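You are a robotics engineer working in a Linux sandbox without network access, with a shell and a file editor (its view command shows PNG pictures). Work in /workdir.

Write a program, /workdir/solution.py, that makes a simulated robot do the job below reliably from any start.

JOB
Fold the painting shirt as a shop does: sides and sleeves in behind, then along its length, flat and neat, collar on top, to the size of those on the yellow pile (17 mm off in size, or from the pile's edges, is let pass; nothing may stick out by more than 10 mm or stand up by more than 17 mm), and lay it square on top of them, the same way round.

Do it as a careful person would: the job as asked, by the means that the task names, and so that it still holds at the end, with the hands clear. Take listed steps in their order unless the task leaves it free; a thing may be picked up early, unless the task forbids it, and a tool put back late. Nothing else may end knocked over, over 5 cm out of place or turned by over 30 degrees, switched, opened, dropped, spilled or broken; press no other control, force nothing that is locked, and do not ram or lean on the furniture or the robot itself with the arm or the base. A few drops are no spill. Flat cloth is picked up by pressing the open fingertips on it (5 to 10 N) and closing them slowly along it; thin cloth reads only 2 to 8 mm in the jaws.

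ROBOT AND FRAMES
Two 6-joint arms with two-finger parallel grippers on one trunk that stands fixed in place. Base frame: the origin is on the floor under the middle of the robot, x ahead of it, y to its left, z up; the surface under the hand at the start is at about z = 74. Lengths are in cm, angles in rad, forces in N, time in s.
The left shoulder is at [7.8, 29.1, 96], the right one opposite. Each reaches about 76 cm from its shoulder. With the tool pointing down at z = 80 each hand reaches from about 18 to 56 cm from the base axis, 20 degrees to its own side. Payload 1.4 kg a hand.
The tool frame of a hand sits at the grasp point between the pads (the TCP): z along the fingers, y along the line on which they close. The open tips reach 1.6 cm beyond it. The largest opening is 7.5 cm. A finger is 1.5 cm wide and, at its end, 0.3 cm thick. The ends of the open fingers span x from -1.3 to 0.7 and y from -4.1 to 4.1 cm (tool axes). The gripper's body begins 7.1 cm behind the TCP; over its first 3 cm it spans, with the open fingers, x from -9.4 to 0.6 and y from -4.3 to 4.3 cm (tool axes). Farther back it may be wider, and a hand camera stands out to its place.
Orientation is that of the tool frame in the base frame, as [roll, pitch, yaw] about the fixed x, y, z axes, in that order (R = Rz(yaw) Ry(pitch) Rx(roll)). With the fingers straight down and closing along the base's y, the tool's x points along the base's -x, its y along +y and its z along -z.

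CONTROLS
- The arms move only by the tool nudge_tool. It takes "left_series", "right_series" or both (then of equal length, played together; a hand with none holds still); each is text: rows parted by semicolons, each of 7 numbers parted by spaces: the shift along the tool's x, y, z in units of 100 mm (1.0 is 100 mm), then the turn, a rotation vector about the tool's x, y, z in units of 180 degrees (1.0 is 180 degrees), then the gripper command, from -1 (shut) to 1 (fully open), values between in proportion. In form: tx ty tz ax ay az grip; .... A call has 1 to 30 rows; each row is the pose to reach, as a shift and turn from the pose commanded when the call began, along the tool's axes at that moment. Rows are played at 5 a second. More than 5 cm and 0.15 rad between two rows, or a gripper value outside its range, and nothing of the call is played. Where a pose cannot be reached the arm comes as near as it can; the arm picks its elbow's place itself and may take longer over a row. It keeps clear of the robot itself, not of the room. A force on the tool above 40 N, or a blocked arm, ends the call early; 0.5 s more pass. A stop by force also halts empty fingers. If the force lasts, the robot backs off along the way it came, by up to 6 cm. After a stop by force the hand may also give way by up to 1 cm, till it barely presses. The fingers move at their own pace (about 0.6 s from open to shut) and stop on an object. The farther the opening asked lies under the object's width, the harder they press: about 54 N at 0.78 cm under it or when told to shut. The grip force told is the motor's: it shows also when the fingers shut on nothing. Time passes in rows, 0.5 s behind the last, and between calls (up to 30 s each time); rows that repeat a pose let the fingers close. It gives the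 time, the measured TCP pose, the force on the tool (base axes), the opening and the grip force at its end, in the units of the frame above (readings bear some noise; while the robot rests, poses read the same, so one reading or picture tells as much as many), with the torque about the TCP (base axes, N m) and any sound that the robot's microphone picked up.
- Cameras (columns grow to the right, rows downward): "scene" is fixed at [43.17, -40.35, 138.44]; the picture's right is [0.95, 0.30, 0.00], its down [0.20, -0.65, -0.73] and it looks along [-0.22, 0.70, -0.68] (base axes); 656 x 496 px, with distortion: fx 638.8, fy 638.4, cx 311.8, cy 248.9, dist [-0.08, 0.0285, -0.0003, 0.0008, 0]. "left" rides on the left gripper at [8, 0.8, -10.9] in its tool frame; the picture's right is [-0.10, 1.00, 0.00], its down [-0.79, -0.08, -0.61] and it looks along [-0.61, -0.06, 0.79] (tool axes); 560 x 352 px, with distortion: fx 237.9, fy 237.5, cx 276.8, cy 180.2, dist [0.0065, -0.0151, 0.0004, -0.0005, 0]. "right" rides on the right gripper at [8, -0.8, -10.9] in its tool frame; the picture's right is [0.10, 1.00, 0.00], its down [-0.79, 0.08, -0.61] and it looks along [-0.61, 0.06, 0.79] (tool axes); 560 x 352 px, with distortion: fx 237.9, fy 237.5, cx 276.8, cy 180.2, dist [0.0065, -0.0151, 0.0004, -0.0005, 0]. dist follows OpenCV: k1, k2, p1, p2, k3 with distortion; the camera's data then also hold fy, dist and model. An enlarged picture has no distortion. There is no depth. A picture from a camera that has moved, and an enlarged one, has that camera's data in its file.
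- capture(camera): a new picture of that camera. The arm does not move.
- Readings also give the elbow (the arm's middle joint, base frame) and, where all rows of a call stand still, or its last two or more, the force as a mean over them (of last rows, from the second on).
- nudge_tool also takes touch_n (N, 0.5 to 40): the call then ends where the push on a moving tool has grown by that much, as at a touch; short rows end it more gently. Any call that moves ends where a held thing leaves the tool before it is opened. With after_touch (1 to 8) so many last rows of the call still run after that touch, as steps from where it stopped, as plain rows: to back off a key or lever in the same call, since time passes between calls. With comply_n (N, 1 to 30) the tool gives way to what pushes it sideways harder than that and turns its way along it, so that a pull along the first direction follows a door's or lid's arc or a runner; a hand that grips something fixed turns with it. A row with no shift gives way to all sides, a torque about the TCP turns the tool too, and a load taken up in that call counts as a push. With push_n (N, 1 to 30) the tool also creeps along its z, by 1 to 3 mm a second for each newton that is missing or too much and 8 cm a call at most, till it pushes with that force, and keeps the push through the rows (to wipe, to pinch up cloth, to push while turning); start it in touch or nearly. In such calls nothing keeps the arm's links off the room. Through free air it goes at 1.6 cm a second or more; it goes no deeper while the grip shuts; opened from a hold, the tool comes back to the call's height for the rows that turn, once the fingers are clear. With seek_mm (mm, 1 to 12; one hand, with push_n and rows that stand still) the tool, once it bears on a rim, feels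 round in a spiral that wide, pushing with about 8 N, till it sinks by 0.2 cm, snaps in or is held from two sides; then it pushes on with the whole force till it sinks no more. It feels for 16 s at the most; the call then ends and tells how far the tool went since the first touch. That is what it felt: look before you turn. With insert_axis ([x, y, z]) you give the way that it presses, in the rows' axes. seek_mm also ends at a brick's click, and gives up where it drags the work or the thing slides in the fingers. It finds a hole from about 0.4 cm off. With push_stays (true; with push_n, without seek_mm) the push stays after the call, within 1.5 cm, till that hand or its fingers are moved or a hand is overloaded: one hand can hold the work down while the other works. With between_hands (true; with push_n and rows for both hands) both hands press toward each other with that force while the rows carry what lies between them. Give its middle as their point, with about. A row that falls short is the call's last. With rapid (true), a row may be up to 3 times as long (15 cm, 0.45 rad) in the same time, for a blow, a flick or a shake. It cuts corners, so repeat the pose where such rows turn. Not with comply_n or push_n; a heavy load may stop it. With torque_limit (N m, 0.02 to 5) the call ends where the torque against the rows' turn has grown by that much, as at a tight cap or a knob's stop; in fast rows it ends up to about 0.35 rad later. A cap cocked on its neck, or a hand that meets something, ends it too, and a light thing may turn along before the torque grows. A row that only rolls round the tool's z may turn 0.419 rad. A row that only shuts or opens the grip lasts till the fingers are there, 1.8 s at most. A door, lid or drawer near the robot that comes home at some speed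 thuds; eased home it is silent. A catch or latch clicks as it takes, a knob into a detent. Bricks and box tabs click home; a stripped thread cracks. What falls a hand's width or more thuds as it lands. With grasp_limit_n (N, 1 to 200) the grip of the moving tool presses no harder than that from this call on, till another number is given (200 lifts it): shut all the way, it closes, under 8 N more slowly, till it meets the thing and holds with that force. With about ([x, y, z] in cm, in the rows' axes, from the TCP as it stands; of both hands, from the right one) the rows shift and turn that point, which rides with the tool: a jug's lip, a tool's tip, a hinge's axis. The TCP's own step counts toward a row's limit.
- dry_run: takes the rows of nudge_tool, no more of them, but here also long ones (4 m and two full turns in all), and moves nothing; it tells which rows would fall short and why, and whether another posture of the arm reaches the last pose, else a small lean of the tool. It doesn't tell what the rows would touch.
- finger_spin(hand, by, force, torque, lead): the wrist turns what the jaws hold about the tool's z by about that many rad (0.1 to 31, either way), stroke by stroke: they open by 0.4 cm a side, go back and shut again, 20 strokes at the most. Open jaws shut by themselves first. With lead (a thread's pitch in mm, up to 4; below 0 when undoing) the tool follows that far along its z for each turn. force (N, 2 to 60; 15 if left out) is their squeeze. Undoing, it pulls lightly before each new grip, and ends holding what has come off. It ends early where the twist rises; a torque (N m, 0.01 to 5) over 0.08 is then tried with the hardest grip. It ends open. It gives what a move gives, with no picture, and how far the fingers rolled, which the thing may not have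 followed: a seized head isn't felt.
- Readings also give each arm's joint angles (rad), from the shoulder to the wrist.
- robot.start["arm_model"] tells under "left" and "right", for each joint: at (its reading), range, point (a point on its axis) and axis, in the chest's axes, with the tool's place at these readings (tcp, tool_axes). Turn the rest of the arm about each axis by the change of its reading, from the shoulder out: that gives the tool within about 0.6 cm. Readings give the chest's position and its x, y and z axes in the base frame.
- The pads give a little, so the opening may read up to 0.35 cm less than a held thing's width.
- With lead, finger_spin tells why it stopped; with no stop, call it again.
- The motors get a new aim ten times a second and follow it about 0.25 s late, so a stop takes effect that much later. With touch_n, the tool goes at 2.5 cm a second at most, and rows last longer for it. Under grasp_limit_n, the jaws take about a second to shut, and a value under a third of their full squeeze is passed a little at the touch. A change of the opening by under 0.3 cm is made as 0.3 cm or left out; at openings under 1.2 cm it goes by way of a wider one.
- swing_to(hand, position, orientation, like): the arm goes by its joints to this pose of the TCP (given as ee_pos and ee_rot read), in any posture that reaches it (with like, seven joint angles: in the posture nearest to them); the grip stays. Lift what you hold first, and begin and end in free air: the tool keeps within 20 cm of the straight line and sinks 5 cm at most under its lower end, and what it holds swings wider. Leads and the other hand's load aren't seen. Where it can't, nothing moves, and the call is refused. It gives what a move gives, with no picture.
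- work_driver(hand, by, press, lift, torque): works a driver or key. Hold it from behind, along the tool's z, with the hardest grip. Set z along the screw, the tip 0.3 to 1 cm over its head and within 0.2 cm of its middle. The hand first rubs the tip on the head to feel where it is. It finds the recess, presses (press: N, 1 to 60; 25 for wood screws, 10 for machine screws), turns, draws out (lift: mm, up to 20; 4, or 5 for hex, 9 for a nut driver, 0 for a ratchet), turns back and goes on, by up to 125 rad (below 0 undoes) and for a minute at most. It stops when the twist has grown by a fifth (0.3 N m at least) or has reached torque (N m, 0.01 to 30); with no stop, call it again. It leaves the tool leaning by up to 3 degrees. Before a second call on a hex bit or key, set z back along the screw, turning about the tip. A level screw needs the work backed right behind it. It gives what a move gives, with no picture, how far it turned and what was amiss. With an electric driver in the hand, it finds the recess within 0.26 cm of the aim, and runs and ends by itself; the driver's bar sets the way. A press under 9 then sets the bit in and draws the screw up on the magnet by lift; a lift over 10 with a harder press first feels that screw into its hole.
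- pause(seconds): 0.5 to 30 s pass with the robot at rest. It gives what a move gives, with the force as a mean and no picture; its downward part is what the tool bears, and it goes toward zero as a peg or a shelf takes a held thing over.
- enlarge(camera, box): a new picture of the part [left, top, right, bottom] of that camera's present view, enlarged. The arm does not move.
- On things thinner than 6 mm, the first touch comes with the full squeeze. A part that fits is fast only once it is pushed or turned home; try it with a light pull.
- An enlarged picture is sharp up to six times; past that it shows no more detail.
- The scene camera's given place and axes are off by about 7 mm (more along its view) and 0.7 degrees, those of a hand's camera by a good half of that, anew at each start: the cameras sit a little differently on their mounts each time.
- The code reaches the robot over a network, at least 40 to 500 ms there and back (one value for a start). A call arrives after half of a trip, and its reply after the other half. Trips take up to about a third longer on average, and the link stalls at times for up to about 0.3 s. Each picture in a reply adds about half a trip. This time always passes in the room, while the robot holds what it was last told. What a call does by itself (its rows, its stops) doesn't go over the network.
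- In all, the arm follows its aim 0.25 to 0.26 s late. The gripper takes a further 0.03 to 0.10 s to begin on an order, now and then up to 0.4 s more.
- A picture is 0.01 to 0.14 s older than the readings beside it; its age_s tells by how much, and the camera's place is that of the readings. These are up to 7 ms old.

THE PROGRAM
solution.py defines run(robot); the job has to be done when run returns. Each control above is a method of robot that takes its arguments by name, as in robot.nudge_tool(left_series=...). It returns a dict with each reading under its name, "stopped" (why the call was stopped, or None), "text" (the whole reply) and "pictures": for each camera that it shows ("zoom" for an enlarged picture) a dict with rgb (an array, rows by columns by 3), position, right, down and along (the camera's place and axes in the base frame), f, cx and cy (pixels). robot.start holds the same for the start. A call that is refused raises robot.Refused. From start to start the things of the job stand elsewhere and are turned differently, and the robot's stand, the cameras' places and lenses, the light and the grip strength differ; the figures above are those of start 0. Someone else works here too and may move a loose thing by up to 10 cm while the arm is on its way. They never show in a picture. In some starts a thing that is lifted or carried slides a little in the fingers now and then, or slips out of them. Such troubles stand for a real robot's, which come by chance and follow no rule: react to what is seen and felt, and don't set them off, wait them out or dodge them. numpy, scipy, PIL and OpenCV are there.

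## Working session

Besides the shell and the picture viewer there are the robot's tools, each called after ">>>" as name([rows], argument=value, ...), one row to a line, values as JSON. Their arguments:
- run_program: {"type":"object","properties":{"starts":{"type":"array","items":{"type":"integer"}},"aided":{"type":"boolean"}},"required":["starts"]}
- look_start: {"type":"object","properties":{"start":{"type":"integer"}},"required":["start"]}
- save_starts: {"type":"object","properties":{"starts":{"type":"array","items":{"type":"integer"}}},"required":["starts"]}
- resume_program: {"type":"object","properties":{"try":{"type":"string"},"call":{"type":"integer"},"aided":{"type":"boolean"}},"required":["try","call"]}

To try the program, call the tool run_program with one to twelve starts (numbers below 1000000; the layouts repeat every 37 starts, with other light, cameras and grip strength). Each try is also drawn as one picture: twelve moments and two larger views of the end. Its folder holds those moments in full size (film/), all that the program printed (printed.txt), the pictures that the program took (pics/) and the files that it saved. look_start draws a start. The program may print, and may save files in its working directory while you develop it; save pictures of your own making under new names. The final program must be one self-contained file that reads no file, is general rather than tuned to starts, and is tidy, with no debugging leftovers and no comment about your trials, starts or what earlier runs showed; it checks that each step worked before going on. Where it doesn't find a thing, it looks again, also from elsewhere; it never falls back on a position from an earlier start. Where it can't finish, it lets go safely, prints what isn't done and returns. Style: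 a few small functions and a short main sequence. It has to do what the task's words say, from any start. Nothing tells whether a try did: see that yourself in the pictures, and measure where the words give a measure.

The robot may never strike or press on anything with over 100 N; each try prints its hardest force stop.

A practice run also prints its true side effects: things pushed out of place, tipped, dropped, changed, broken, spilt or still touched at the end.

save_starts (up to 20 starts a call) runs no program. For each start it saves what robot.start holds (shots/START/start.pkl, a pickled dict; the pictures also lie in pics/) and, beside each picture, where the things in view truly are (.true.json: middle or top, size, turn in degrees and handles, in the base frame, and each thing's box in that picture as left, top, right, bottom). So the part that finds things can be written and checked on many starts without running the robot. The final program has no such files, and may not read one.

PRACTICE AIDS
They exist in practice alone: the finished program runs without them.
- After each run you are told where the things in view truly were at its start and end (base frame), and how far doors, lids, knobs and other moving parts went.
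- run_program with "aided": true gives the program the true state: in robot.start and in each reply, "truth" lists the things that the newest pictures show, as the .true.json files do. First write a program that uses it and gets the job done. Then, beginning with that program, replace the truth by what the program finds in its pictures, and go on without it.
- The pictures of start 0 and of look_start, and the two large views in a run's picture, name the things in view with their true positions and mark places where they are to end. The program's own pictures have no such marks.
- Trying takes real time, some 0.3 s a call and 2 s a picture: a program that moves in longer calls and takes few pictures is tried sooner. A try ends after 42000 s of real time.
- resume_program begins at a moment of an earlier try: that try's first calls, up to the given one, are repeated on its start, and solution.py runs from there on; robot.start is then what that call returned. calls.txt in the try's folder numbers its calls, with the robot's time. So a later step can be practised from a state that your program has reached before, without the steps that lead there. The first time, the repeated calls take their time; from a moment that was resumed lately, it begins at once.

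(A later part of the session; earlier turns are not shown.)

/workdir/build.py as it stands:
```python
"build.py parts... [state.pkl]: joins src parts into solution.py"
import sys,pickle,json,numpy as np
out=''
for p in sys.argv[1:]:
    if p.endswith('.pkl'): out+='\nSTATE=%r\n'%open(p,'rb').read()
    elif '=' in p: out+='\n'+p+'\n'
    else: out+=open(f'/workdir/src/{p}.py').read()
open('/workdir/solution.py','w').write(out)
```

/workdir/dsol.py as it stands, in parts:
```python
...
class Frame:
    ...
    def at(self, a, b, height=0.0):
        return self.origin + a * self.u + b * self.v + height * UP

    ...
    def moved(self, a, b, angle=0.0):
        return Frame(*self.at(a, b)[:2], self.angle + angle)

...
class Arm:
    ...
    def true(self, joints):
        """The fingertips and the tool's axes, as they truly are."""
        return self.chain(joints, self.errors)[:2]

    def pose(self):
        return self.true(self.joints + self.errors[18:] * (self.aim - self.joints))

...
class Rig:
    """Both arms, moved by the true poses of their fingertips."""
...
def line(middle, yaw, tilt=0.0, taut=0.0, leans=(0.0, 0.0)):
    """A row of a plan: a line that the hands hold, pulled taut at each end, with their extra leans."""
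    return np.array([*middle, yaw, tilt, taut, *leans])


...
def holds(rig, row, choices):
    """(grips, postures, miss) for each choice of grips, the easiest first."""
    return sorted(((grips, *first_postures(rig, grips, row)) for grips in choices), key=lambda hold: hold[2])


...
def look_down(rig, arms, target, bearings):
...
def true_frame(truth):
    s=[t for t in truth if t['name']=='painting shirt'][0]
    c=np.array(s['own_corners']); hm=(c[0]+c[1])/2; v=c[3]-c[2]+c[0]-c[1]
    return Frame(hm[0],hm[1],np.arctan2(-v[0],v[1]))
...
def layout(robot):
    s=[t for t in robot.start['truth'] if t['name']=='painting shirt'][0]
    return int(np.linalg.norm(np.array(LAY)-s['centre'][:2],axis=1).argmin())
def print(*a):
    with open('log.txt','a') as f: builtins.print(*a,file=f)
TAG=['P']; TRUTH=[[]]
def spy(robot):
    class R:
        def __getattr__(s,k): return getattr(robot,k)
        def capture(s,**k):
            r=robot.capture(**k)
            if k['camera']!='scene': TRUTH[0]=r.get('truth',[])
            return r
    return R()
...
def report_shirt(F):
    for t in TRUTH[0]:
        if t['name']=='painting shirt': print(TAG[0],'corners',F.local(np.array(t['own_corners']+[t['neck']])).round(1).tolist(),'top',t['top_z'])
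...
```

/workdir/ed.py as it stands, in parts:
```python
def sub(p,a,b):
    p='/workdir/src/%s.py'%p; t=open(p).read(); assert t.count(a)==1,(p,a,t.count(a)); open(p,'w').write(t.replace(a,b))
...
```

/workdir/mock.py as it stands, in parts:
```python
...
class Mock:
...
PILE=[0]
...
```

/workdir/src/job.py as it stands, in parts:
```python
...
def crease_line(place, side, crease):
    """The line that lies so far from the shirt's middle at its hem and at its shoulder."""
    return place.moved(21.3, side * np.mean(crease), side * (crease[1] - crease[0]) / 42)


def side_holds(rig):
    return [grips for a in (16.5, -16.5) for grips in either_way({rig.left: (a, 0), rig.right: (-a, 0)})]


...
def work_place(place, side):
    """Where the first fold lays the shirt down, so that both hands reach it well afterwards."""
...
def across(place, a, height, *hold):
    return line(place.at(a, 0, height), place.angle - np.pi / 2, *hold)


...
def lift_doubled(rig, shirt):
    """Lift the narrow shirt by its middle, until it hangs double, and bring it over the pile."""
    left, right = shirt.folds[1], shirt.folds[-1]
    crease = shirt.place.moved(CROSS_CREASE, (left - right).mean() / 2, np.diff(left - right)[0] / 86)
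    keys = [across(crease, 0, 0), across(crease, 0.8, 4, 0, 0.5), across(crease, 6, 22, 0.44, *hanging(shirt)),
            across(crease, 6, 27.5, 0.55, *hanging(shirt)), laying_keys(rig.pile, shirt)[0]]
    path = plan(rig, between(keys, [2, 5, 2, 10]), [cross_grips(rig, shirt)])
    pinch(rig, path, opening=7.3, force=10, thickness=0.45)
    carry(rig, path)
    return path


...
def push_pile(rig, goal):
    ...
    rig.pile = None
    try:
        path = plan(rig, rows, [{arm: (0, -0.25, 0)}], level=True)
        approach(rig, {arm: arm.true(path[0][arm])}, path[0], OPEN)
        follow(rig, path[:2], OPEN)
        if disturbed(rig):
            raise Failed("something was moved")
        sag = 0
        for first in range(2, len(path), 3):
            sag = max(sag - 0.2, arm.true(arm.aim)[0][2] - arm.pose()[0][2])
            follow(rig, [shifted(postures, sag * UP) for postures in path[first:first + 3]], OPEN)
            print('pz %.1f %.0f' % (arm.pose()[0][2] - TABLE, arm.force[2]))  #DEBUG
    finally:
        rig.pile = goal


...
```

```bash
cd /workdir && cat src/plan.py src/see.py
```

```text
# ---------------------------------------------------------------- planning

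# Balls that cover the hand (place in tool axes, radius) and the arm (link, along, above, radius).
HAND = np.array([(9, 0, -13.8, 1.9), (4, 0, -13.5, 1), (-1.5, 5, -8.8, 1.5), (-1.5, -5, -8.8, 1.5),
                 (-8.4, 3.5, -8.4, 2.1), (-8.4, -3.5, -8.4, 2.1), (-4.5, 0, -11, 3.5), (-4.6, 0, -18, 3.7)])
LINKS = np.array([(1, 11, 0, 3.7), (1, 16, 0, 3.7), (1, 21.5, 0.8, 5.2), (2, 1.5, 3.5, 7.5), (2, 11, 3, 3.8),
                  (2, 16, 2.5, 3.8), (2, 22, 0.8, 4.7), (3, 0.7, -0.3, 5.1), (3, 7.4, 3.1, 3.7), (3, 9.9, 2.3, 3.8)])
RADII = np.r_[HAND[:, 3], LINKS[:, 3]]


def balls(arm, joints, true=False):
    tip, axes, points = arm.chain(np.atleast_2d(joints), true * arm.errors)
    link = LINKS[:, 0].astype(int)
    along = unit(np.diff(points, axis=1))
    above = np.cross(along, unit(np.cross(UP, along[:, :1])))
    return np.concatenate([tip[:, None] + HAND[:, :3] @ axes.swapaxes(1, 2),
                           points[:, link] + along[:, link] * LINKS[:, 1:2] + above[:, link] * LINKS[:, 2:3]], 1)


def box_gaps(centres, low, high):
    return np.linalg.norm(centres - np.clip(centres, low, high), axis=-1) - RADII


def arm_gaps(first, second):
    return (np.linalg.norm(first[:, :, None] - second[:, None], axis=3) - RADII).min(2) - RADII


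def intrusion(rig, postures):
    """How much too near each ball is to the table, the wall, the pile, the trunk or the other arm."""
    read = [balls(arm, joints) for arm, joints in postures.items()]
    gaps = []
    for (arm, joints), centres in zip(postures.items(), read):
        true = balls(arm, joints, True)
        gaps += [true[..., 2] - RADII - TABLE - 1.2, 48 - true[..., 1] - RADII]
        if rig.pile:
            on_pile = np.concatenate([rig.pile.local(true), true[..., 2:]], axis=2)
            gaps += [box_gaps(on_pile, [-12, -10, 0], [12, 10, 78.2]) - 1.2]
        gaps += [box_gaps(points, [-20, -49, 0], [15, 49, 85.3]) - room
                 for points, room in ((true, 2.3), (centres, rig.trunk_room))]
        gaps += [box_gaps(centres, [6, y, 0], [6, y, 97])[:, :count] - radius
                 for y, count, radius in ((30 * arm.side, len(HAND), 7), (-30 * arm.side, None, 9.5))]
    if len(read) == 2:
        apart = arm_gaps(*read)
        gaps += [apart - 2.2, 0.025 * (apart.min(1, keepdims=True) - 8)]
    return np.maximum(-np.concatenate(gaps, axis=1), 0)


def reach(rig, goals, seeds, level=False):
    """Joints that bring each hand's fingertips to its goal (tip, axes), leaning as they must."""
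    def miss(stack):
        postures = dict(zip(goals, np.split(stack, len(goals), axis=1)))
        terms = [8 * intrusion(rig, postures)]
        for arm, joints in postures.items():
            (tip, axes), (at, rot) = goals[arm], arm.true(joints)
            terms += [4 * (at - tip), (rot - axes)[..., 1] * ([6, 6, 80] if level else 3),
                      1.5 * (rot - axes)[..., 2], 60 * np.maximum(0.5 - joints[:, 2:3], 0)]
        return np.concatenate(terms + [0.15 * (stack - seed)], axis=1)
    seed = np.concatenate([seeds[arm] for arm in goals])
    low, high = np.concatenate([(arm.low + 0.04, arm.high - 0.04) for arm in goals], axis=1)
    best = minimise(miss, seed, low, high)
    return dict(zip(goals, np.split(best, len(goals)))), np.linalg.norm(miss(best[None])[0, :-len(seed)])


def first_guess(arm, tip, yaw):
    away = tip - arm.points[0]
    bearing = np.arctan2(away[1], away[0])
    roll = (yaw - bearing + np.pi) % (2 * np.pi) - np.pi
    return np.array([-arm.side * bearing, 0.8, 1.5, 0.7, 1.57, arm.side * roll])


def between(keys, counts):
    """The first key, then the rows from each key to the next, counts of them each time."""
    return np.concatenate([keys[:1]] + [np.linspace(a, b, n + 1)[1:] for a, b, n in zip(keys, keys[1:], counts)])


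def line(middle, yaw, tilt=0.0, taut=0.0, leans=(0.0, 0.0)):
    """A row of a plan: a line that the hands hold, pulled taut at each end, with their extra leans."""
    return np.array([*middle, yaw, tilt, taut, *leans])


def line_goals(grips, row, aside=0.0):
    """Poses of the hands that hold the line at {arm: (offset from its middle, lean, roll)}."""
    middle, (yaw, tilt, taut), extra = row[:3], row[3:6], dict(left=row[6], right=row[7])
    return {arm: (middle + (offset + np.sign(offset) * taut) * heading(yaw) + [0, aside * arm.side, 0],
                  hand_axes(yaw, lean + extra[arm.name], tilt) @ turn(UP * roll))
            for arm, (offset, lean, roll) in grips.items()}


def first_postures(rig, grips, row):
    """Postures for the first row, found by bringing the hands in from their own sides."""
    postures = {arm: first_guess(arm, tip, row[3] + grips[arm][2])
                for arm, (tip, _) in line_goals(grips, row, 16).items()}
    for aside in (16, 8, 3, 0):
        postures, miss = reach(rig, line_goals(grips, row, aside), postures, level=aside < 5)
    return postures, miss


def trace(rig, grips, rows, first, level):
    """Postures and misses along the rows; a row that came out badly is solved again from the next one."""
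    steps = [first]
    for row in rows[1:]:
        steps.append(reach(rig, line_goals(grips, row), steps[-1][0], level))
    for i in range(len(rows) - 2, 0, -1):
        if steps[i][1] > steps[i + 1][1] + 0.5:
            again = reach(rig, line_goals(grips, rows[i]), steps[i + 1][0], level)
            steps[i] = min(steps[i], again, key=lambda step: step[1])
    return [postures for postures, _ in steps], np.array([miss for _, miss in steps])


def either_way(grips):
    """These grips {arm: (offset, lean)} with each hand either way round."""
    return [{arm: (*grips[arm], roll) for arm, roll in zip(grips, rolls)}
            for rolls in product((0, np.pi), repeat=len(grips))]


def holds(rig, row, choices):
    """(grips, postures, miss) for each choice of grips, the easiest first."""
    return sorted(((grips, *first_postures(rig, grips, row)) for grips in choices), key=lambda hold: hold[2])


def plan(rig, rows, choices, level=False):
    """The best path of postures along rows, among the choices of hold."""
    starts = holds(rig, rows[0], choices)
    paths = [trace(rig, grips, rows, first, level) for grips, *first in starts if first[1] < starts[0][2] + 1]
    path, misses = min(paths, key=lambda found: found[1][0] + found[1].max() + found[1].mean())
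    print('plan', len(paths), misses[0].round(1), misses.max().round(1), misses.argmax(), misses[-1].round(1), 'gap', len(path[0]) > 1 and np.min([arm_gaps(*[balls(a, q) for a, q in p.items()]).min() for p in path]).round(1))  #DEBUG
    if misses.max() > 8:
        raise Failed("the hands do not reach")
    return path


def shifted(postures, shift):
    return {arm: arm.shifted(joints, shift) for arm, joints in postures.items()}


def follow(rig, path, opening=0.0):
    """Move along path; where one arm comes after the other, in steps too short to catch it up."""
    steps = [{arm: arm.aim for arm in path[0]}]
    for postures in path:
        last, count = steps[-1], 1
        if len(postures) == 2:
            ends = [balls(arm, [last[arm], postures[arm]]) for arm in postures]
            gaps = arm_gaps(ends[0][[0, 1, 0, 1]], ends[1][[0, 1, 1, 0]]).min(1)
            count = int(np.clip(1 + 3.5 * (gaps[:2].min() - gaps.min()) / max(gaps[:2].min() - 1, 1), 1, 5))
        steps += [{arm: last[arm] + (postures[arm] - last[arm]) * (i + 1) / count for arm in last}
                  for i in range(count)]
    rig.play({arm: [(postures[arm], opening) for postures in steps[1:]] for arm in path[0]})


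def travel(rig, arm, joints):
    """Swing to a posture, unless the way there comes too near something."""
    near = intrusion(rig, {arm: np.linspace(arm.aim, joints, 14)}).max(1)
    if near.max() > near[0] + 0.6:
        print('travel via', arm.name, arm.aim.round(2), joints.round(2))  #DEBUG
        return False
    try:
        rig.swing(arm, joints)
    except rig.robot.Refused:
        print('refused', arm.name, joints.round(2))  #DEBUG
        return False
    return True


def park(rig):
    for arm in rig.arms + rig.arms[:1]:
        if abs(arm.aim - PARKED).max() > 0.05:
            travel(rig, arm, PARKED)


def set_opening(rig, arms, opening):
    if any(arm.opening != opening for arm in arms):
        follow(rig, [{arm: arm.aim for arm in arms}], opening)


def approach(rig, poses, seeds, opening):
    """Bring the hands above these poses, each from its own side, the nearer one first."""
    set_opening(rig, poses, opening)
    for aside in (5, 10, 16):
        goals = {arm: (tip + [0, aside * arm.side, 9], axes) for arm, (tip, axes) in poses.items()}
        above = reach(rig, goals, seeds)[0]
        if all(travel(rig, arm, above[arm]) for arm in sorted(poses, key=lambda arm: poses[arm][0][0])):
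            return
    raise Failed("the hands found no way to the shirt")


def press(rig, touch, force, free, opening):
    """Press the open fingertips down from the postures in which they touch, until they bear this force."""
    push, rows = dict.fromkeys(touch, force), [touch]
    for _ in range(4):
        follow(rig, rows + [{arm: arm.pressing(touch[arm], push[arm]) for arm in touch}], opening)
        print('press', *['%s %.2f %.1f %.1f' % (a.name, push[a], a.pose()[0][2] - TABLE, a.force[2] - free[a]) for a in touch])  #DEBUG
        short = {arm: force - (arm.force[2] - free[arm]) for arm in touch}
        if max(short.values()) < 2.5:
            break
        push, rows = {arm: push[arm] + max(short[arm], 0) for arm in touch}, []


def rehearse(rig, path):
    """Ask the robot whether this path keeps clear of its trunk; if not, later plans leave more room."""
    rows = {arm.name + "_series": rig.series(arm, [np.r_[postures[arm], 0] for postures in path[:30]])
            for arm in path[0]}
    if "robot's body" in rig.robot.dry_run(**rows)["text"]:
        rig.trunk_room += 1
        raise Failed("the hands would meet the trunk")


def pinch(rig, path, opening, force, thickness):
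    """Where path begins, press the open fingertips on the cloth and close them, until they hold this much."""
    postures = path[0]
    poses = {arm: arm.true(joints) for arm, joints in postures.items()}
    approach(rig, poses, postures, opening)
    follow(rig, [shifted(postures, height * UP) for height in (4, 2.5)], opening)
    rehearse(rig, path)
    if disturbed(rig):
        raise Failed("something was moved")
    free = {arm: arm.force[2] for arm in postures}
    touch = {arm: arm.shifted(postures[arm], (poses[arm][0] - arm.pose()[0]) * [0.7, 0.7, 0] + 0.35 * UP)
             for arm in postures}
    widths = np.r_[np.arange(opening, 0, -0.7)[1:], 0]
    for harder in (0, 2, 4):
        press(rig, touch, force + harder, free, opening)
        try:
            rig.play({arm: [(arm.shifted(arm.aim, UP * 0.03 * (i % 2)), width) for i, width in enumerate(widths, 1)]
                      for arm in touch})
        except Failed:
            continue
        print('shut', rig.t, *['%s %.2f %s' % (a.name, a.width, (a.pose()[0] - poses[a][0]).round(1)) for a in postures])  #DEBUG
        touch = {arm: joints for arm, joints in touch.items() if arm.width < thickness}
        if not touch:
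            break
    check_hold(rig)


def check_hold(rig):
    if min(arm.width for arm in rig.arms) < EMPTY:
        raise Failed("a hand holds no cloth")


def withdraw(rig):
    """Open the hands where they are, lift them clear and park them."""
    arms = [arm for arm in rig.arms if abs(arm.aim - PARKED).max() > 0.05]
    for lift in (0, 5, 7) if arms else ():
        aims = {arm: arm.aim for arm in arms}
        goals = {arm: (arm.true(arm.aim)[0] + lift * UP, arm.true(arm.aim)[1]) for arm in arms}
        try:
            follow(rig, [reach(rig, goals, aims)[0] if lift else aims], max(3, *(arm.opening for arm in arms)))
        except (Failed, rig.robot.Refused):
            continue
    park(rig)


def release(rig, path, opening):
    try:
        follow(rig, path, opening)
    except Failed:
        withdraw(rig)


def attempt(rig, step, *arguments):
    """Do a step and park the hands; if it fails, let go first. Tells whether it went through."""
    try:
        step(rig, *arguments)
    except (Failed, rig.robot.Refused) as error:
        print("Drawing back:", error)
        withdraw(rig)
        return False
    park(rig)
    return True


# ----------------------------------------------------------------- finding

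def look(rig, arm, postures):
    views = [View(rig, arm) for joints in postures if travel(rig, arm, joints)]
    park(rig)
    return views


def look_down(rig, arms, target, bearings):
    set_opening(rig, arms, OPEN)
    views = [view for arm in arms
             for view in look(rig, arm, [arm.solve_top_view(target, bearing, 50) for bearing in bearings])]
    if not views:
        raise Failed("no camera could be brought over the table")
    keep(rig, views, target)  #DEBUG
    rig.scene = scene(rig)
    return views


def rough_place(points, outline):
    """The frame in which this outline meets the most edge points."""
    size = 200
    cells = np.round(points[:, :2] + [40, 100]).astype(int)
    cells = cells[((cells >= 0) & (cells < size)).all(1)]
    empty = np.ones((size, size), bool)
    empty[cells[:, 0], cells[:, 1]] = False
    near = np.exp(-(ndi.distance_transform_edt(empty) / 2.0) ** 2).astype(np.float32)
    best = []
    for angle in np.arange(-180, 180, 4) * DEGREE:
        corners = outline @ turn(UP * angle)[:2, :2].T + 50
        stencil = cv2.polylines(np.zeros((101, 101), np.float32),
                                [np.int32(corners[:, ::-1].round())], True, 1.0)
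        score = cv2.filter2D(near, -1, stencil / stencil.sum(), borderType=cv2.BORDER_CONSTANT)
        x, y = np.unravel_index(score.argmax(), score.shape)
        best.append((score.max(), x - 40.0, y - 100.0, angle))
    return Frame(*max(best)[1:])


def outline_miss(sights, camera, frame):
    """How far each line of sight misses the spread shirt's outline, in hand-camera pixels."""
    points = on_plane(sights, camera, CLOTH)
    return outside(frame.local(points), OUTLINE) * 240 / np.linalg.norm(points - camera[0], axis=1)


def calibrate(rig, views, shirt):
    """Fit the spread shirt's place and the errors of both arms; also gives the median miss."""
    def view_term(view):
        sights = thin(view.edges[abs(outline_miss(view.edges, view.camera(), shirt)) < 40], 60)
        return lambda x: outline_miss(sights, view.camera(x[3:27] + np.r_[x[27:], np.zeros(18)]), Frame(*x[:3]))

    def tip_term(arm):
        sights = fingertip_sights([view.picture for view in views if view.arm is arm])

        def miss(x):
            seen = (np.array([[0.3, -3.9, 0], [0.3, 3.9, 0]]) - arm.eye - x[:3]) @ turn(x[3:]) @ arm.view
            return 240 * (seen[:, :2] / seen[:, 2:] - sights[:, :2]).ravel()
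        return miss

    own = {arm: 3 + 24 * i + np.arange(24) for i, arm in enumerate(rig.arms)}
    terms = [(np.r_[0:3, own[view.arm], 51 + 6 * i:57 + 6 * i], view_term(view)) for i, view in enumerate(views)]
    terms += [(own[arm][12:18], tip_term(arm)) for arm in rig.arms]
    play = np.tile(DEGREE * np.array([0.17, 0.12, 0.17, 0.27, 0.18, 0.25]), len(views))
    x = robust_fit(terms, np.r_[shirt.values(), USUAL_ERRORS, USUAL_ERRORS, 0 * play],
                   np.r_[50, 50, 1, ERROR_SPREAD, ERROR_SPREAD, play], (20, 10, 5, 3, 2, 1.5, 1.5))
    for arm in rig.arms:
        arm.errors = x[own[arm]]
        print(arm.name, ((arm.errors - USUAL_ERRORS) / ERROR_SPREAD).round(1).tolist())  #DEBUG
    print("miss", np.round([np.median(abs(f(x[i]))) for i, f in terms], 1).tolist(), np.std(x[51:] / play).round(2))  #DEBUG
    return Frame(*x[:3]), np.median(abs(np.concatenate([term(x[index]) for index, term in terms])))


def find_shirt(rig):
    """Look at the spread shirt from many postures, which also tells the errors of both arms."""
    points = [on_plane(edge_sights(p), given_pose(p), CLOTH) for p in rig.robot.start["pictures"].values()]
    shirt = rough_place(np.concatenate(points), OUTLINE)
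    park(rig)
    for _ in range(3):
        middle, views = shirt.at(23, 0), []
        for arm in rig.arms:
            views += look(rig, arm, [arm.solve_view(middle + [-back, out * arm.side, up], middle, roll)
                                     for back, out, up, roll in OUTLOOKS])
        if min(sum(view.arm is arm and len(view.edges) > 100 for view in views) for arm in rig.arms) >= 5:
            shirt, miss = calibrate(rig, views, shirt)
            if miss < 1.5:
                return shirt
        views = look_down(rig, rig.arms, np.array([42.0, 0.0, TABLE]), (0.0, np.pi / 2))
        shirt = rough_place(edge_points(views, CLOTH), OUTLINE)
    raise Failed("the spread shirt was not found")


def fit_pile(views, top, layers):
    """The place of the pile's top shirt, near top, and how far the outline misses."""
    heights = LAYERS[:layers]
    eyes = eye_points(views, heights[-1] + 0.5, top.origin)
    close = outside(top.local(edge_points(views, heights[-1])), FOLDED) < 4
    if eyes is None or close.sum() < 100:
        return top, np.inf
    points = [edge_points(views, height)[close] for height in heights]

    def places(x):
        return [Frame(*x[:3]).moved(*offset) for offset in x[3:].reshape(-1, 3)] + [Frame(*x[:3])]

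    def edge_miss(x):
        return np.min([outside(place.local(p), FOLDED) for place, p in zip(places(x), points)], axis=0)

    def eye_miss(x):
        return np.tile(Frame(*x).local(eyes.mean(0)) - FOLDED_EYES, 30)

    x = robust_fit([(np.arange(3 * layers), edge_miss), (np.arange(3), eye_miss)],
                   np.r_[top.values(), [0, 0, 0] * (layers - 1)],
                   np.r_[5, 5, 0.3, [0.25, 0.25, 0.015] * (layers - 1)], (3, 2, 1, 1, 0.5, 0.5))
    return Frame(*x[:3]), np.minimum(abs(edge_miss(x)), 1.5).mean()


def nearer_arm(rig, point):
    return rig.left if point[1] > 0 else rig.right


def find_pile(rig, shirt):
    """Look for the pile where it is expected, then round the table. With no shirt, that lies on it."""
    layers = 2 if shirt else 3
    for spot in ([rig.pile.origin] if rig.pile else []) + list(PILE_SEARCH):
        for _ in range(3):
            views = look_down(rig, [nearer_arm(rig, spot)], spot + 4 * UP, (0.7, -0.7))
            points = edge_points(views, LAYERS[layers - 1])
            if shirt:
                points = points[outside(shirt.place.local(edge_points(views, CLOTH)), shirt.outline()) > 2]
            x, y, angle = rough_place(points, FOLDED).values()
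            angles = angle % (np.pi / 2) + np.arange(-2, 2) * np.pi / 2
            if rig.pile:
                angles = [max(angles, key=lambda angle: np.cos(angle - rig.pile.angle))]
            pile, miss = min((fit_pile(views, Frame(x, y, angle), layers) for angle in angles), key=lambda fit: fit[1])
            report_pile(rig, pile, miss)  #DEBUG
            if miss > 0.9:
                break
            spot, last = pile.origin, spot
            if np.linalg.norm(spot - last) < 4:
                rig.pile = pile
                return
    raise Failed("the pile was not found")


class Shirt:
    """Where the shirt lies (origin in the middle of the hem), and how far in its sides are folded."""

    def __init__(self, place, folds):
        self.place, self.folds = place, folds

    def outline(self):
        def half(fold):
            if fold is None:
                return HALF
            return np.r_[[(0, fold[0]), (44.2 - 0.395 * (fold[1] - 6.4), fold[1])], HALF[5:]]
        return np.r_[half(self.folds.get(1)), (half(self.folds.get(-1))[:-1] * [1, -1])[::-1]]


def fit_shirt(views, points, guess):
    """The shirt, folded like guess, that best meets these edge points, and how far it misses."""
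    def shirt(x):
        return Shirt(Frame(*x[:3]), dict(zip(guess.folds, x[3:].reshape(-1, 2))))

    def edge_miss(x):
        return outside(shirt(x).place.local(points), shirt(x).outline())

    def eye_miss(x):
        return np.tile(Frame(*x).local(eyes.mean(0)) - EYES, 100)

    x = np.r_[guess.place.values(), np.ravel(list(guess.folds.values()))]
    points = points[edge_miss(x) < 6]
    eyes = eye_points(views, CLOTH + 0.4 * len(guess.folds), guess.place.at(*EYES))
    if eyes is None or len(points) < 100:
        return guess, np.inf
    x = robust_fit([(np.arange(len(x)), edge_miss), (np.arange(3), eye_miss)], x,
                   np.r_[5, 5, 0.2, [2] * (len(x) - 3)], (4, 3, 2, 1, 1, 0.5, 0.5))
    print('folds', x[:2].round(1), np.degrees(x[2]).round(1), list(guess.folds), x[3:].round(1), 'eyes', Frame(*x[:3]).local(eyes.mean(0)).round(1), np.percentile(edge_miss(x), [2, 25, 75, 98]).round(1))  #DEBUG
    return shirt(x), np.minimum(abs(edge_miss(x)), 3).mean()


def measure_shirt(rig, expected):
    """Look at the shirt from above; if it is not where it was expected, look again where it is."""
    for _ in range(3):
        views = look_down(rig, rig.arms, expected.place.at(22, 0), (expected.place.angle + np.pi / 2,))
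        points = edge_points(views, CLOTH + 0.2 * len(expected.folds))
        points = points[outside(rig.pile.local(edge_points(views, LAYERS[0])), FOLDED) > 4]
        shirt, miss = fit_shirt(views, points, expected)
        if miss < 0.9:
            return shirt
        expected = Shirt(rough_place(points, expected.outline()), expected.folds)
    raise Failed("the shirt does not lie flat")
```

```bash
cd /workdir && cat src/dbg.py src/e1.py dbuild.sh all.sh un.py; ls runs | tail -5; ls old
```

```text
import pickle, time, builtins
def true_frame(truth):
    s=[t for t in truth if t['name']=='painting shirt'][0]
    c=np.array(s['own_corners']); hm=(c[0]+c[1])/2; v=c[3]-c[2]+c[0]-c[1]
    return Frame(hm[0],hm[1],np.arctan2(-v[0],v[1]))
LAY=[(44.9,9.9),(42.0,-0.6),(46.4,-3.0),(43.5,-10.2),(51.6,15.1),(52.3,-6.6),(46.9,5.5),(44.4,13.0),(47.2,1.3),(44.8,6.5),(43.8,2.5),(46.8,12.1),(42.5,4.7),(49.1,2.1),(47.1,0.0),(46.0,-1.4),(46.9,1.8),(46.2,0.1),(52.3,10.9),(50.9,6.9),(42.2,13.9),(50.7,8.5),(45.9,0.9),(43.9,2.6),(47.0,6.8),(43.1,6.0),(43.3,2.0),(46.9,2.2),(43.6,4.6),(43.9,6.9),(43.3,-2.7),(46.0,4.4),(45.7,1.2),(47.6,-4.3),(43.5,11.2),(52.8,6.2),(50.1,7.1)]
def layout(robot):
    s=[t for t in robot.start['truth'] if t['name']=='painting shirt'][0]
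    return int(np.linalg.norm(np.array(LAY)-s['centre'][:2],axis=1).argmin())
def print(*a):
    with open('log.txt','a') as f: builtins.print(*a,file=f)
TAG=['P']; TRUTH=[[]]
def spy(robot):
    class R:
        def __getattr__(s,k): return getattr(robot,k)
        def capture(s,**k):
            r=robot.capture(**k)
            if k['camera']!='scene': TRUTH[0]=r.get('truth',[])
            return r
    return R()
def slabs(T):
    return [Frame(*t['centre'][:2],np.radians(t['yaw']+90)) for t in sorted([t for t in T if t['name'].startswith('folded')],key=lambda t:t['centre'][2])]
def fmt(v): return '(%.1f %.1f %.0f)'%(v[0],v[1],np.degrees(v[2]))
def snap(rig,tag,cams=('scene','left','right')):
    for c in cams: cv2.imwrite('s_%s_%s.png'%(tag,c),rig.robot.capture(camera=c)['pictures'][c]['rgb'][...,::-1])
def keep(rig,views,target,tag=None):
    for v in views: v.picture['target']=target; v.picture['truth']=TRUTH[0]
    pickle.dump([(v.camera(),v.picture) for v in views],open('views_%s.pkl'%(tag or TAG[0]),'wb'))
def report_pile(rig,p,miss):
    T=slabs(TRUTH[0]); print('pile',TAG[0],fmt(p.values()),'miss %.2f'%miss,'err',T and fmt(T[-1].way_to(p)),'lower',len(T)>1 and fmt(T[1].way_to(T[0])))
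def report_shirt(F):
    for t in TRUTH[0]:
        if t['name']=='painting shirt': print(TAG[0],'corners',F.local(np.array(t['own_corners']+[t['neck']])).round(1).tolist(),'top',t['top_z'])
def save(rig,**k):
    pickle.dump(dict(arms=[vars(a) for a in rig.arms],pile=rig.pile.values(),**k),open('state_%s.pkl'%TAG[0],'wb')); print(TAG[0],'ends at',rig.t)
def resume_rig(robot):
    rig=Rig.__new__(Rig); rig.robot=robot; st=pickle.loads(STATE); rig.arms=[]
    for d in st['arms']:
        a=Arm.__new__(Arm); vars(a).update(d); a.read(robot.start); rig.arms.append(a)
    rig.left,rig.right=rig.arms; rig.t=0; rig.trunk_room=3.0; rig.pile=Frame(*st['pile'])
    return rig,st
def sides(rig,F,tag,z=9.5):
    o=[]
    for a,b in ((rig.left,-np.pi/2),(rig.right,np.pi/2)):
        P,m=min((first_postures(rig,{a:(0,l,0)},line(F.at(0,a.side*19,z),F.angle+b)) for l in (1.15,)),key=lambda f:f[1])
        up=reach(rig,{a:(a.true(P[a])[0]+14*UP,a.true(P[a])[1])},P)[0]
        if m<1.5 and travel(rig,a,up[a]):
            follow(rig,[P],OPEN); v=View(rig,a); o.append((v.camera(),v.picture)); follow(rig,[up],OPEN); park(rig)
    pickle.dump((o,F.values()),open('side_%s.pkl'%tag,'wb'))

V={}
BASE={}
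VAR={}
def check(rig,tag):
    TAG[0]=tag; look_down(rig,[rig.right],rig.pile.at(0,0,5),(.7,-.7)); report_shirt(rig.pile)
def extra(rig): rig.pile and report_shirt(rig.pile)
main=run
def run(robot):
    robot=spy(robot); V.update(BASE); V.update(VAR.get(layout(robot),{})); print(VAR.get(layout(robot))); globals().update({k:v for k,v in V.items() if k.isupper()}); t=time.time()
    main(robot); print('real',time.time()-t)
python build.py core plan see job main dbg e1 && cp solution.py dsol.py
export OMP_NUM_THREADS=1
python fin.py $1 E 6 9; python crop.py $1 B 12 -1 0 3.93; python crop.py $1 A 12 -1 0 3.93; python - <<'P'
import cv2,numpy as np
I=[cv2.imread('/workdir/pics/%s.png'%t) for t in 'ABC']; w=max(i.shape[1] for i in I)
cv2.imwrite('/workdir/pics/ALL.png',np.vstack([np.pad(i,((0,0),(0,w-i.shape[1]),(0,0))) for i in I]))
P
python cor.py $1 E; bash tops.sh $1 | cut -d' ' -f1,3-
for d in runs/$1_*; do echo -n "${d##*start} "; grep -h -E "^inspect|^owl|^Drawing|^Not" $d/log.txt | cut -c1-110| tr '\n' ' '; echo; done; date
"un.py RUN: the last two hand pictures of each unaided try, rectified and centred on the packet"
import sys,glob,json,cv2,numpy as np,dsol as s
from fin import rect
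from scipy import ndimage as ndi
k,h=9,15; A=[];B=[]
for d in sorted(glob.glob(f'/workdir/runs/{sys.argv[1]}_*')):
    fs=sorted(glob.glob(d+'/pics/*_right.png')+glob.glob(d+'/pics/*_left.png'))[-2:]; out=[]
    for f in fs:
        p=json.load(open(f[:-3]+'json')); p['rgb']=cv2.imread(f)[...,::-1].copy(); cam=s.given_pose(p)
        e=s.on_plane(s.eye_sights(p),cam,80.2); F=s.Frame(*np.median(e,0)[:2],0)
        for i in range(3):
            im=rect(cam,p,F,79.3,k,h+3*(i==0)); m=ndi.binary_fill_holes(s.colours(dict(rgb=im[...,::-1]))[0]); l=ndi.label(m)[0]; m=ndi.binary_erosion(l==l[l.shape[0]//2,l.shape[1]//2])
            (x,y),(w,L),a=cv2.minAreaRect(np.argwhere(m)[:,::-1].astype(np.float32))
            while a>45: a,w,L=a-90,L,w
            while a<-45: a,w,L=a+90,L,w
            if i<2: F=F.moved((l.shape[0]/2-y)/k,(l.shape[1]/2-x)/k,-np.radians(a))
        for g,c in ((0,(0,0,255)),(1.7,(255,255,255))): cv2.rectangle(im,(int((h-1-9.45-g)*k),int((h-11.45-g)*k)),(int((h-1+9.45+g)*k),int((h+11.45+g)*k)),c)
        cv2.putText(im,'%s W%.1f L%.1f a%.0f'%(d.split('start')[-1],w/k,L/k,np.degrees(F.angle)),(2,12),0,.45,(0,0,0),1); out.append(im)
    A.append(out[0]); B.append(out[1])
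for X in (A,B): X+=[A[0]*0]*(-len(X)%6)
cv2.imwrite('/workdir/pics/U.png',np.vstack([np.hstack(X[i:i+6]) for i in range(0,len(A),6) for X in ((A,B) if len(sys.argv)>2 else (A,))]))
044_start1119
044_start1120
044_start1121
044_start468
044_start470
core.py
dbg.py
e1.py
e2.py
e3.py
e4.py
e5.py
final_034.py
final_042.py
plan.py
v10
v11
v2
v3
v4
v5
v6
v7
v8
v9
```

```bash
cd /workdir && cat mock.py; cat ed.py; cat tops.sh cor.py; ls shots | head -50 | tr '\n' ' '
```

```text
"kinematic stand-in: checks that plans exist and rows are legal"
import dsol as s, pickle, json, numpy as np, sys, os
class Mock:
    class Refused(Exception): pass
    def __init__(m,i):
        m.start=pickle.load(open(f'/workdir/shots/{i}/start.pkl','rb'))
        m.start['truth']=max((json.load(open(f'/workdir/shots/{i}/pics/000_{c}.true.json'))['things'] for c in ('scene','left','right')),key=len); m.t=0
        if len(m.start['truth'])<3: m.start['truth']+=[dict(name='folded',centre=[38,-46,z],yaw=-90) for z in (75,77)]
        s.TRUTH[0]=m.start['truth']; PILE[0]=s.slabs(m.start['truth'])[0]
    def swing_to(m,**k): m.t+=2; return dict(stopped=None,text='',t=m.t)
    def dry_run(m,**k): return dict(text="")
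    def nudge_tool(m,**k):
        for n,v in k.items():
            if 'series' in n:
                r=np.array([[0]*7]+[[float(x) for x in row.split()] for row in v.split(';')]); R=s.Rotation.from_rotvec(r[:,3:6]*np.pi)
                assert np.linalg.norm(np.diff(r[:,:3],axis=0),axis=1).max()<.5 and (R[1:]*R[:-1].inv()).magnitude().max()<.15 and abs(r[:,6]).max()<=1 and len(r)<=31
        m.t+=len(r)*.2+.5
        return dict(stopped=None,text='',t=m.t)
PILE=[0]
def take(rig,reply,moved):
    rig.t=reply['t']
    for a in rig.arms:
        a.joints=a.aim; a.force=np.array([0,0,max(0,20*(74.1-a.pose()[0][2]))]); a.width=max(a.opening,.6)
s.Rig.take=take
for k in 'snap keep save report_shirt report_pile'.split(): setattr(s,k,lambda *a,**k:None)
s.View=lambda rig,arm:1; s.check=s.inspect=s.sides=s.eye_points=s.scene=s.disturbed=lambda *a:None
def fs(rig):
    S=s.true_frame(rig.robot.start['truth']); s.park(rig); m=S.at(23,0)
    for a in rig.arms: s.look(rig,a,[a.solve_view(m+[-b,o*a.side,u],m,r) for b,o,u,r in s.OUTLOOKS])
    return S
def fp(rig,shirt):
    s.look_down(rig,[rig.right],PILE[0].origin+4*s.UP,(.7,-.7)); rig.pile=PILE[0]
def ms(rig,e): s.look_down(rig,rig.arms,e.place.at(22,0),(e.place.angle+1.57,)); return e
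pp=s.push_pile
def push(rig,goal): pp(rig,goal); PILE[0]=goal
s.find_shirt=fs; s.find_pile=fp; s.measure_shirt=ms; s.push_pile=push
def pr(*a):
    if a[0]=='plan': print('%.1f/%.1f@%d'%a[2:5]+(' g%.0f'%a[7] if a[7] is not False else ''),end=' | ')
    elif str(a[0]) in ('FAIL','Drawing back:','push to','travel via') or str(a[0]).startswith('Not'): print(*a,end=' | ')
s.print=pr; s.lies_well=lambda r:True
if __name__=='__main__':
    for i in (map(int,sys.argv[1:]) if len(sys.argv)>1 else s.VAR): print('\n',i,end=' '); s.run(Mock(i))
def sub(p,a,b):
    p='/workdir/src/%s.py'%p; t=open(p).read(); assert t.count(a)==1,(p,a,t.count(a)); open(p,'w').write(t.replace(a,b))
def cut(p,a,z,b):
    p='/workdir/src/%s.py'%p; t=open(p).read(); i=t.index(a); j=t.index(z,i) if z else len(t); open(p,'w').write(t[:i]+b+t[j:])
for d in runs/$1_*; do echo -n "${d##*start} $(head -1 $d/log.txt | tr -d "{}' ") "; grep -E "corners" $d/log.txt | sed -E 's/ corners.*top//' | tr '\n' ' '; grep "^folds" $d/log.txt | tail -1 | sed -E 's/folds \[[^]]*\] [-0-9.]+ //; s/ eyes.*//' | tr '\n' ' '; grep "^shut" $d/log.txt | tail -1 | sed -E 's/\[[^]]*\]//g; s/shut [0-9.]+//' | tr '\n' ' '; grep -E "FAIL|Not done" $d/log.txt | cut -c1-150 | tr '\n' ' '; echo; done
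"cor.py RUN TAG: true corners of the packet in the true top slab's frame"
import sys,glob,pickle,numpy as np, dsol as s
from itertools import chain
allv=[]
for f in sorted(glob.glob(f'/workdir/runs/{sys.argv[1]}_*/views_{sys.argv[2]}.pkl')):
    T=pickle.load(open(f,'rb'))[0][1]['truth']; t=[t for t in T if t['name']=='painting shirt'][0]
    p=max([t for t in T if t['name'].startswith('folded')],key=lambda t:t['centre'][2]); F=s.Frame(*p['centre'][:2],np.radians(p['yaw']+90))
    c=F.local(np.array(t['corners'])); c=c[np.argsort(np.arctan2(c[:,1],c[:,0]))][[3,0,2,1]]; o=F.local(np.array(t['own_corners']+[t['neck']]))
    v=np.r_[c.ravel(),o.ravel(),t['top_z']-78.2]; allv.append(v)
    fm=lambda v:'fold %5.1f %4.1f %5.1f %5.1f | top %4.1f %4.1f %4.1f %5.1f | hem %3.0f %3.0f %3.0f %3.0f | sl %2.0f %2.0f %2.0f %2.0f | n %4.1f %4.1f | H %.1f'%tuple(v)
    print('%3s'%f.split('/')[-2].split('start')[1],fm(v),open(f.rsplit('/',1)[0]+'/log.txt').readline().strip().replace("'",'').replace(' ','')[:50])
print('avg',fm(np.mean(allv,0))); print(' sd',fm(np.std(allv,0)))
0 1 10 11 12 13 14 15 16 17 18 19 2 20 21 22 23 24 25 26 27 28 29 3 30 31 32 33 34 35 36 4 5 6 7 8 9 
```

```bash
cd /workdir && cat > t16.py <<'E'
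from mock import *
for i in (4,7,11,18,20,34,0,21):
    m=Mock(i); rig=s.Rig(m); S=s.true_frame(m.start['truth']); rig.pile=PILE[0]
    o=[]
    for side in (1,-1):
        crease=s.crease_line(S,side,s.FIRST_CREASE)
        miss=s.holds(rig,s.line(crease.origin,crease.angle),s.side_holds(rig))[0][2]
        W=s.work_place(S,side).at(21.5,0); aside=abs(W[1]-8)
        o.append('side %d miss %.2f work %s eff %.2f'%(side,miss,W[:2].round(1),miss+.2*aside+1.5*(side*rig.pile.origin[1]>0)))
    print(i,S.at(21.5,0)[:2].round(1),np.degrees(S.angle).round(0),rig.pile.origin[:2],o)
E
OMP_NUM_THREADS=1 python t16.py
```

```text
4 [49.9 15.1] 1.0 [ 39.1 -28.1] ['side 1 miss 1.84 work [45.9 18.3] eff 3.90', 'side -1 miss 1.37 work [45.9 11.9] eff 3.64']
7 [42.8 13.1] -4.0 [ 33.8 -21.6] ['side 1 miss 4.02 work [42.8 18.1] eff 6.05', 'side -1 miss 1.40 work [42.8  8. ] eff 2.90']
11 [45.2 11.9] 8.0 [ 50.6 -31.5] ['side 1 miss 1.49 work [43.  12.6] eff 2.42', 'side -1 miss 1.24 work [43. 11.] eff 3.34']
18 [50.7 10.8] 5.0 [ 46.1 -35.8] ['side 1 miss 1.39 work [46.7 12.4] eff 2.27', 'side -1 miss 1.77 work [46.7  9.1] eff 3.49']
20 [40.5 14. ] -4.0 [ 37.2 -36.4] ['side 1 miss 3.72 work [40.5 19.2] eff 5.97', 'side -1 miss 1.34 work [40.5  8.8] eff 3.00']
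34 [41.9 10.8] 13.0 [ 35.5 -37.1] ['side 1 miss 1.46 work [41.9 10.8] eff 2.01', 'side -1 miss 0.86 work [41.9 10.1] eff 2.78']
0 [43.3  9.4] 15.0 [ 34.3 -35.6] ['side 1 miss 0.82 work [43.   9.5] eff 1.11', 'side -1 miss 0.96 work [43.   9.4] eff 2.74']
21 [49.1  8.1] 16.0 [ 41.6 -35. ] ['side 1 miss 1.06 work [45.1  8.6] eff 1.19', 'side -1 miss 1.56 work [45.1  7.6] eff 3.13']
```

```bash
cd /workdir && python - <<'E'
from ed import *
sub('job',"""        sag = 0
        for first in range(2, len(path), 3):
            sag = max(sag - 0.2, arm.true(arm.aim)[0][2] - arm.pose()[0][2])
""","""        sag = 0
        for first in range(2, len(path), 3):
            on_table = arm.force[2] > 6
            sag = max(sag + (0.5 if on_table else -0.2), arm.true(arm.aim)[0][2] - arm.pose()[0][2])
""")
sub('job',"""    keys = [across(crease, 0, 0), across(crease, 0.8""","""    crease = crease.moved(0, -V.get('shift', 0))  #DEBUG
    keys = [across(crease, 0, 0), across(crease, 0.8""")
E
cat > src/e1.py <<'E'

V={}
BASE={}
VAR={}
def check(rig,tag):
    TAG[0]=tag; look_down(rig,[rig.right],rig.pile.at(0,0,5),(.7,-.7)); report_shirt(rig.pile)
def extra(rig): rig.pile and report_shirt(rig.pile)
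main=run
def run(robot):
    h=np.random.default_rng(int(robot.start['pictures']['scene']['f']*1000)).integers(4)
    VAR[7]=dict(shift=[0,.5,.5,1.0][h])
    robot=spy(robot); V.update(BASE); V.update(VAR.get(layout(robot),{})); print(VAR.get(layout(robot))); globals().update({k:v for k,v in V.items() if k.isupper()}); t=time.time()
    main(robot); print('real',time.time()-t)
E
bash dbuild.sh; OMP_NUM_THREADS=1 python mock.py 7; python -c "print([37*k+7 for k in range(13,25)])"
```

```text
 7 travel via left [-0.52 -0.32  2.11  1.25  0.83  1.4 ] [-0.46  0.3   2.43  0.37  0.61  1.7 ] | 1.4/1.7@6 g2 | 0.9/1.4@9 g5 | 0.0/0.6@12 g7 | 0.7/0.7@0 g4 | 0.0/0.0@11 | [488, 525, 562, 599, 636, 673, 710, 747, 784, 821, 858, 895]
```

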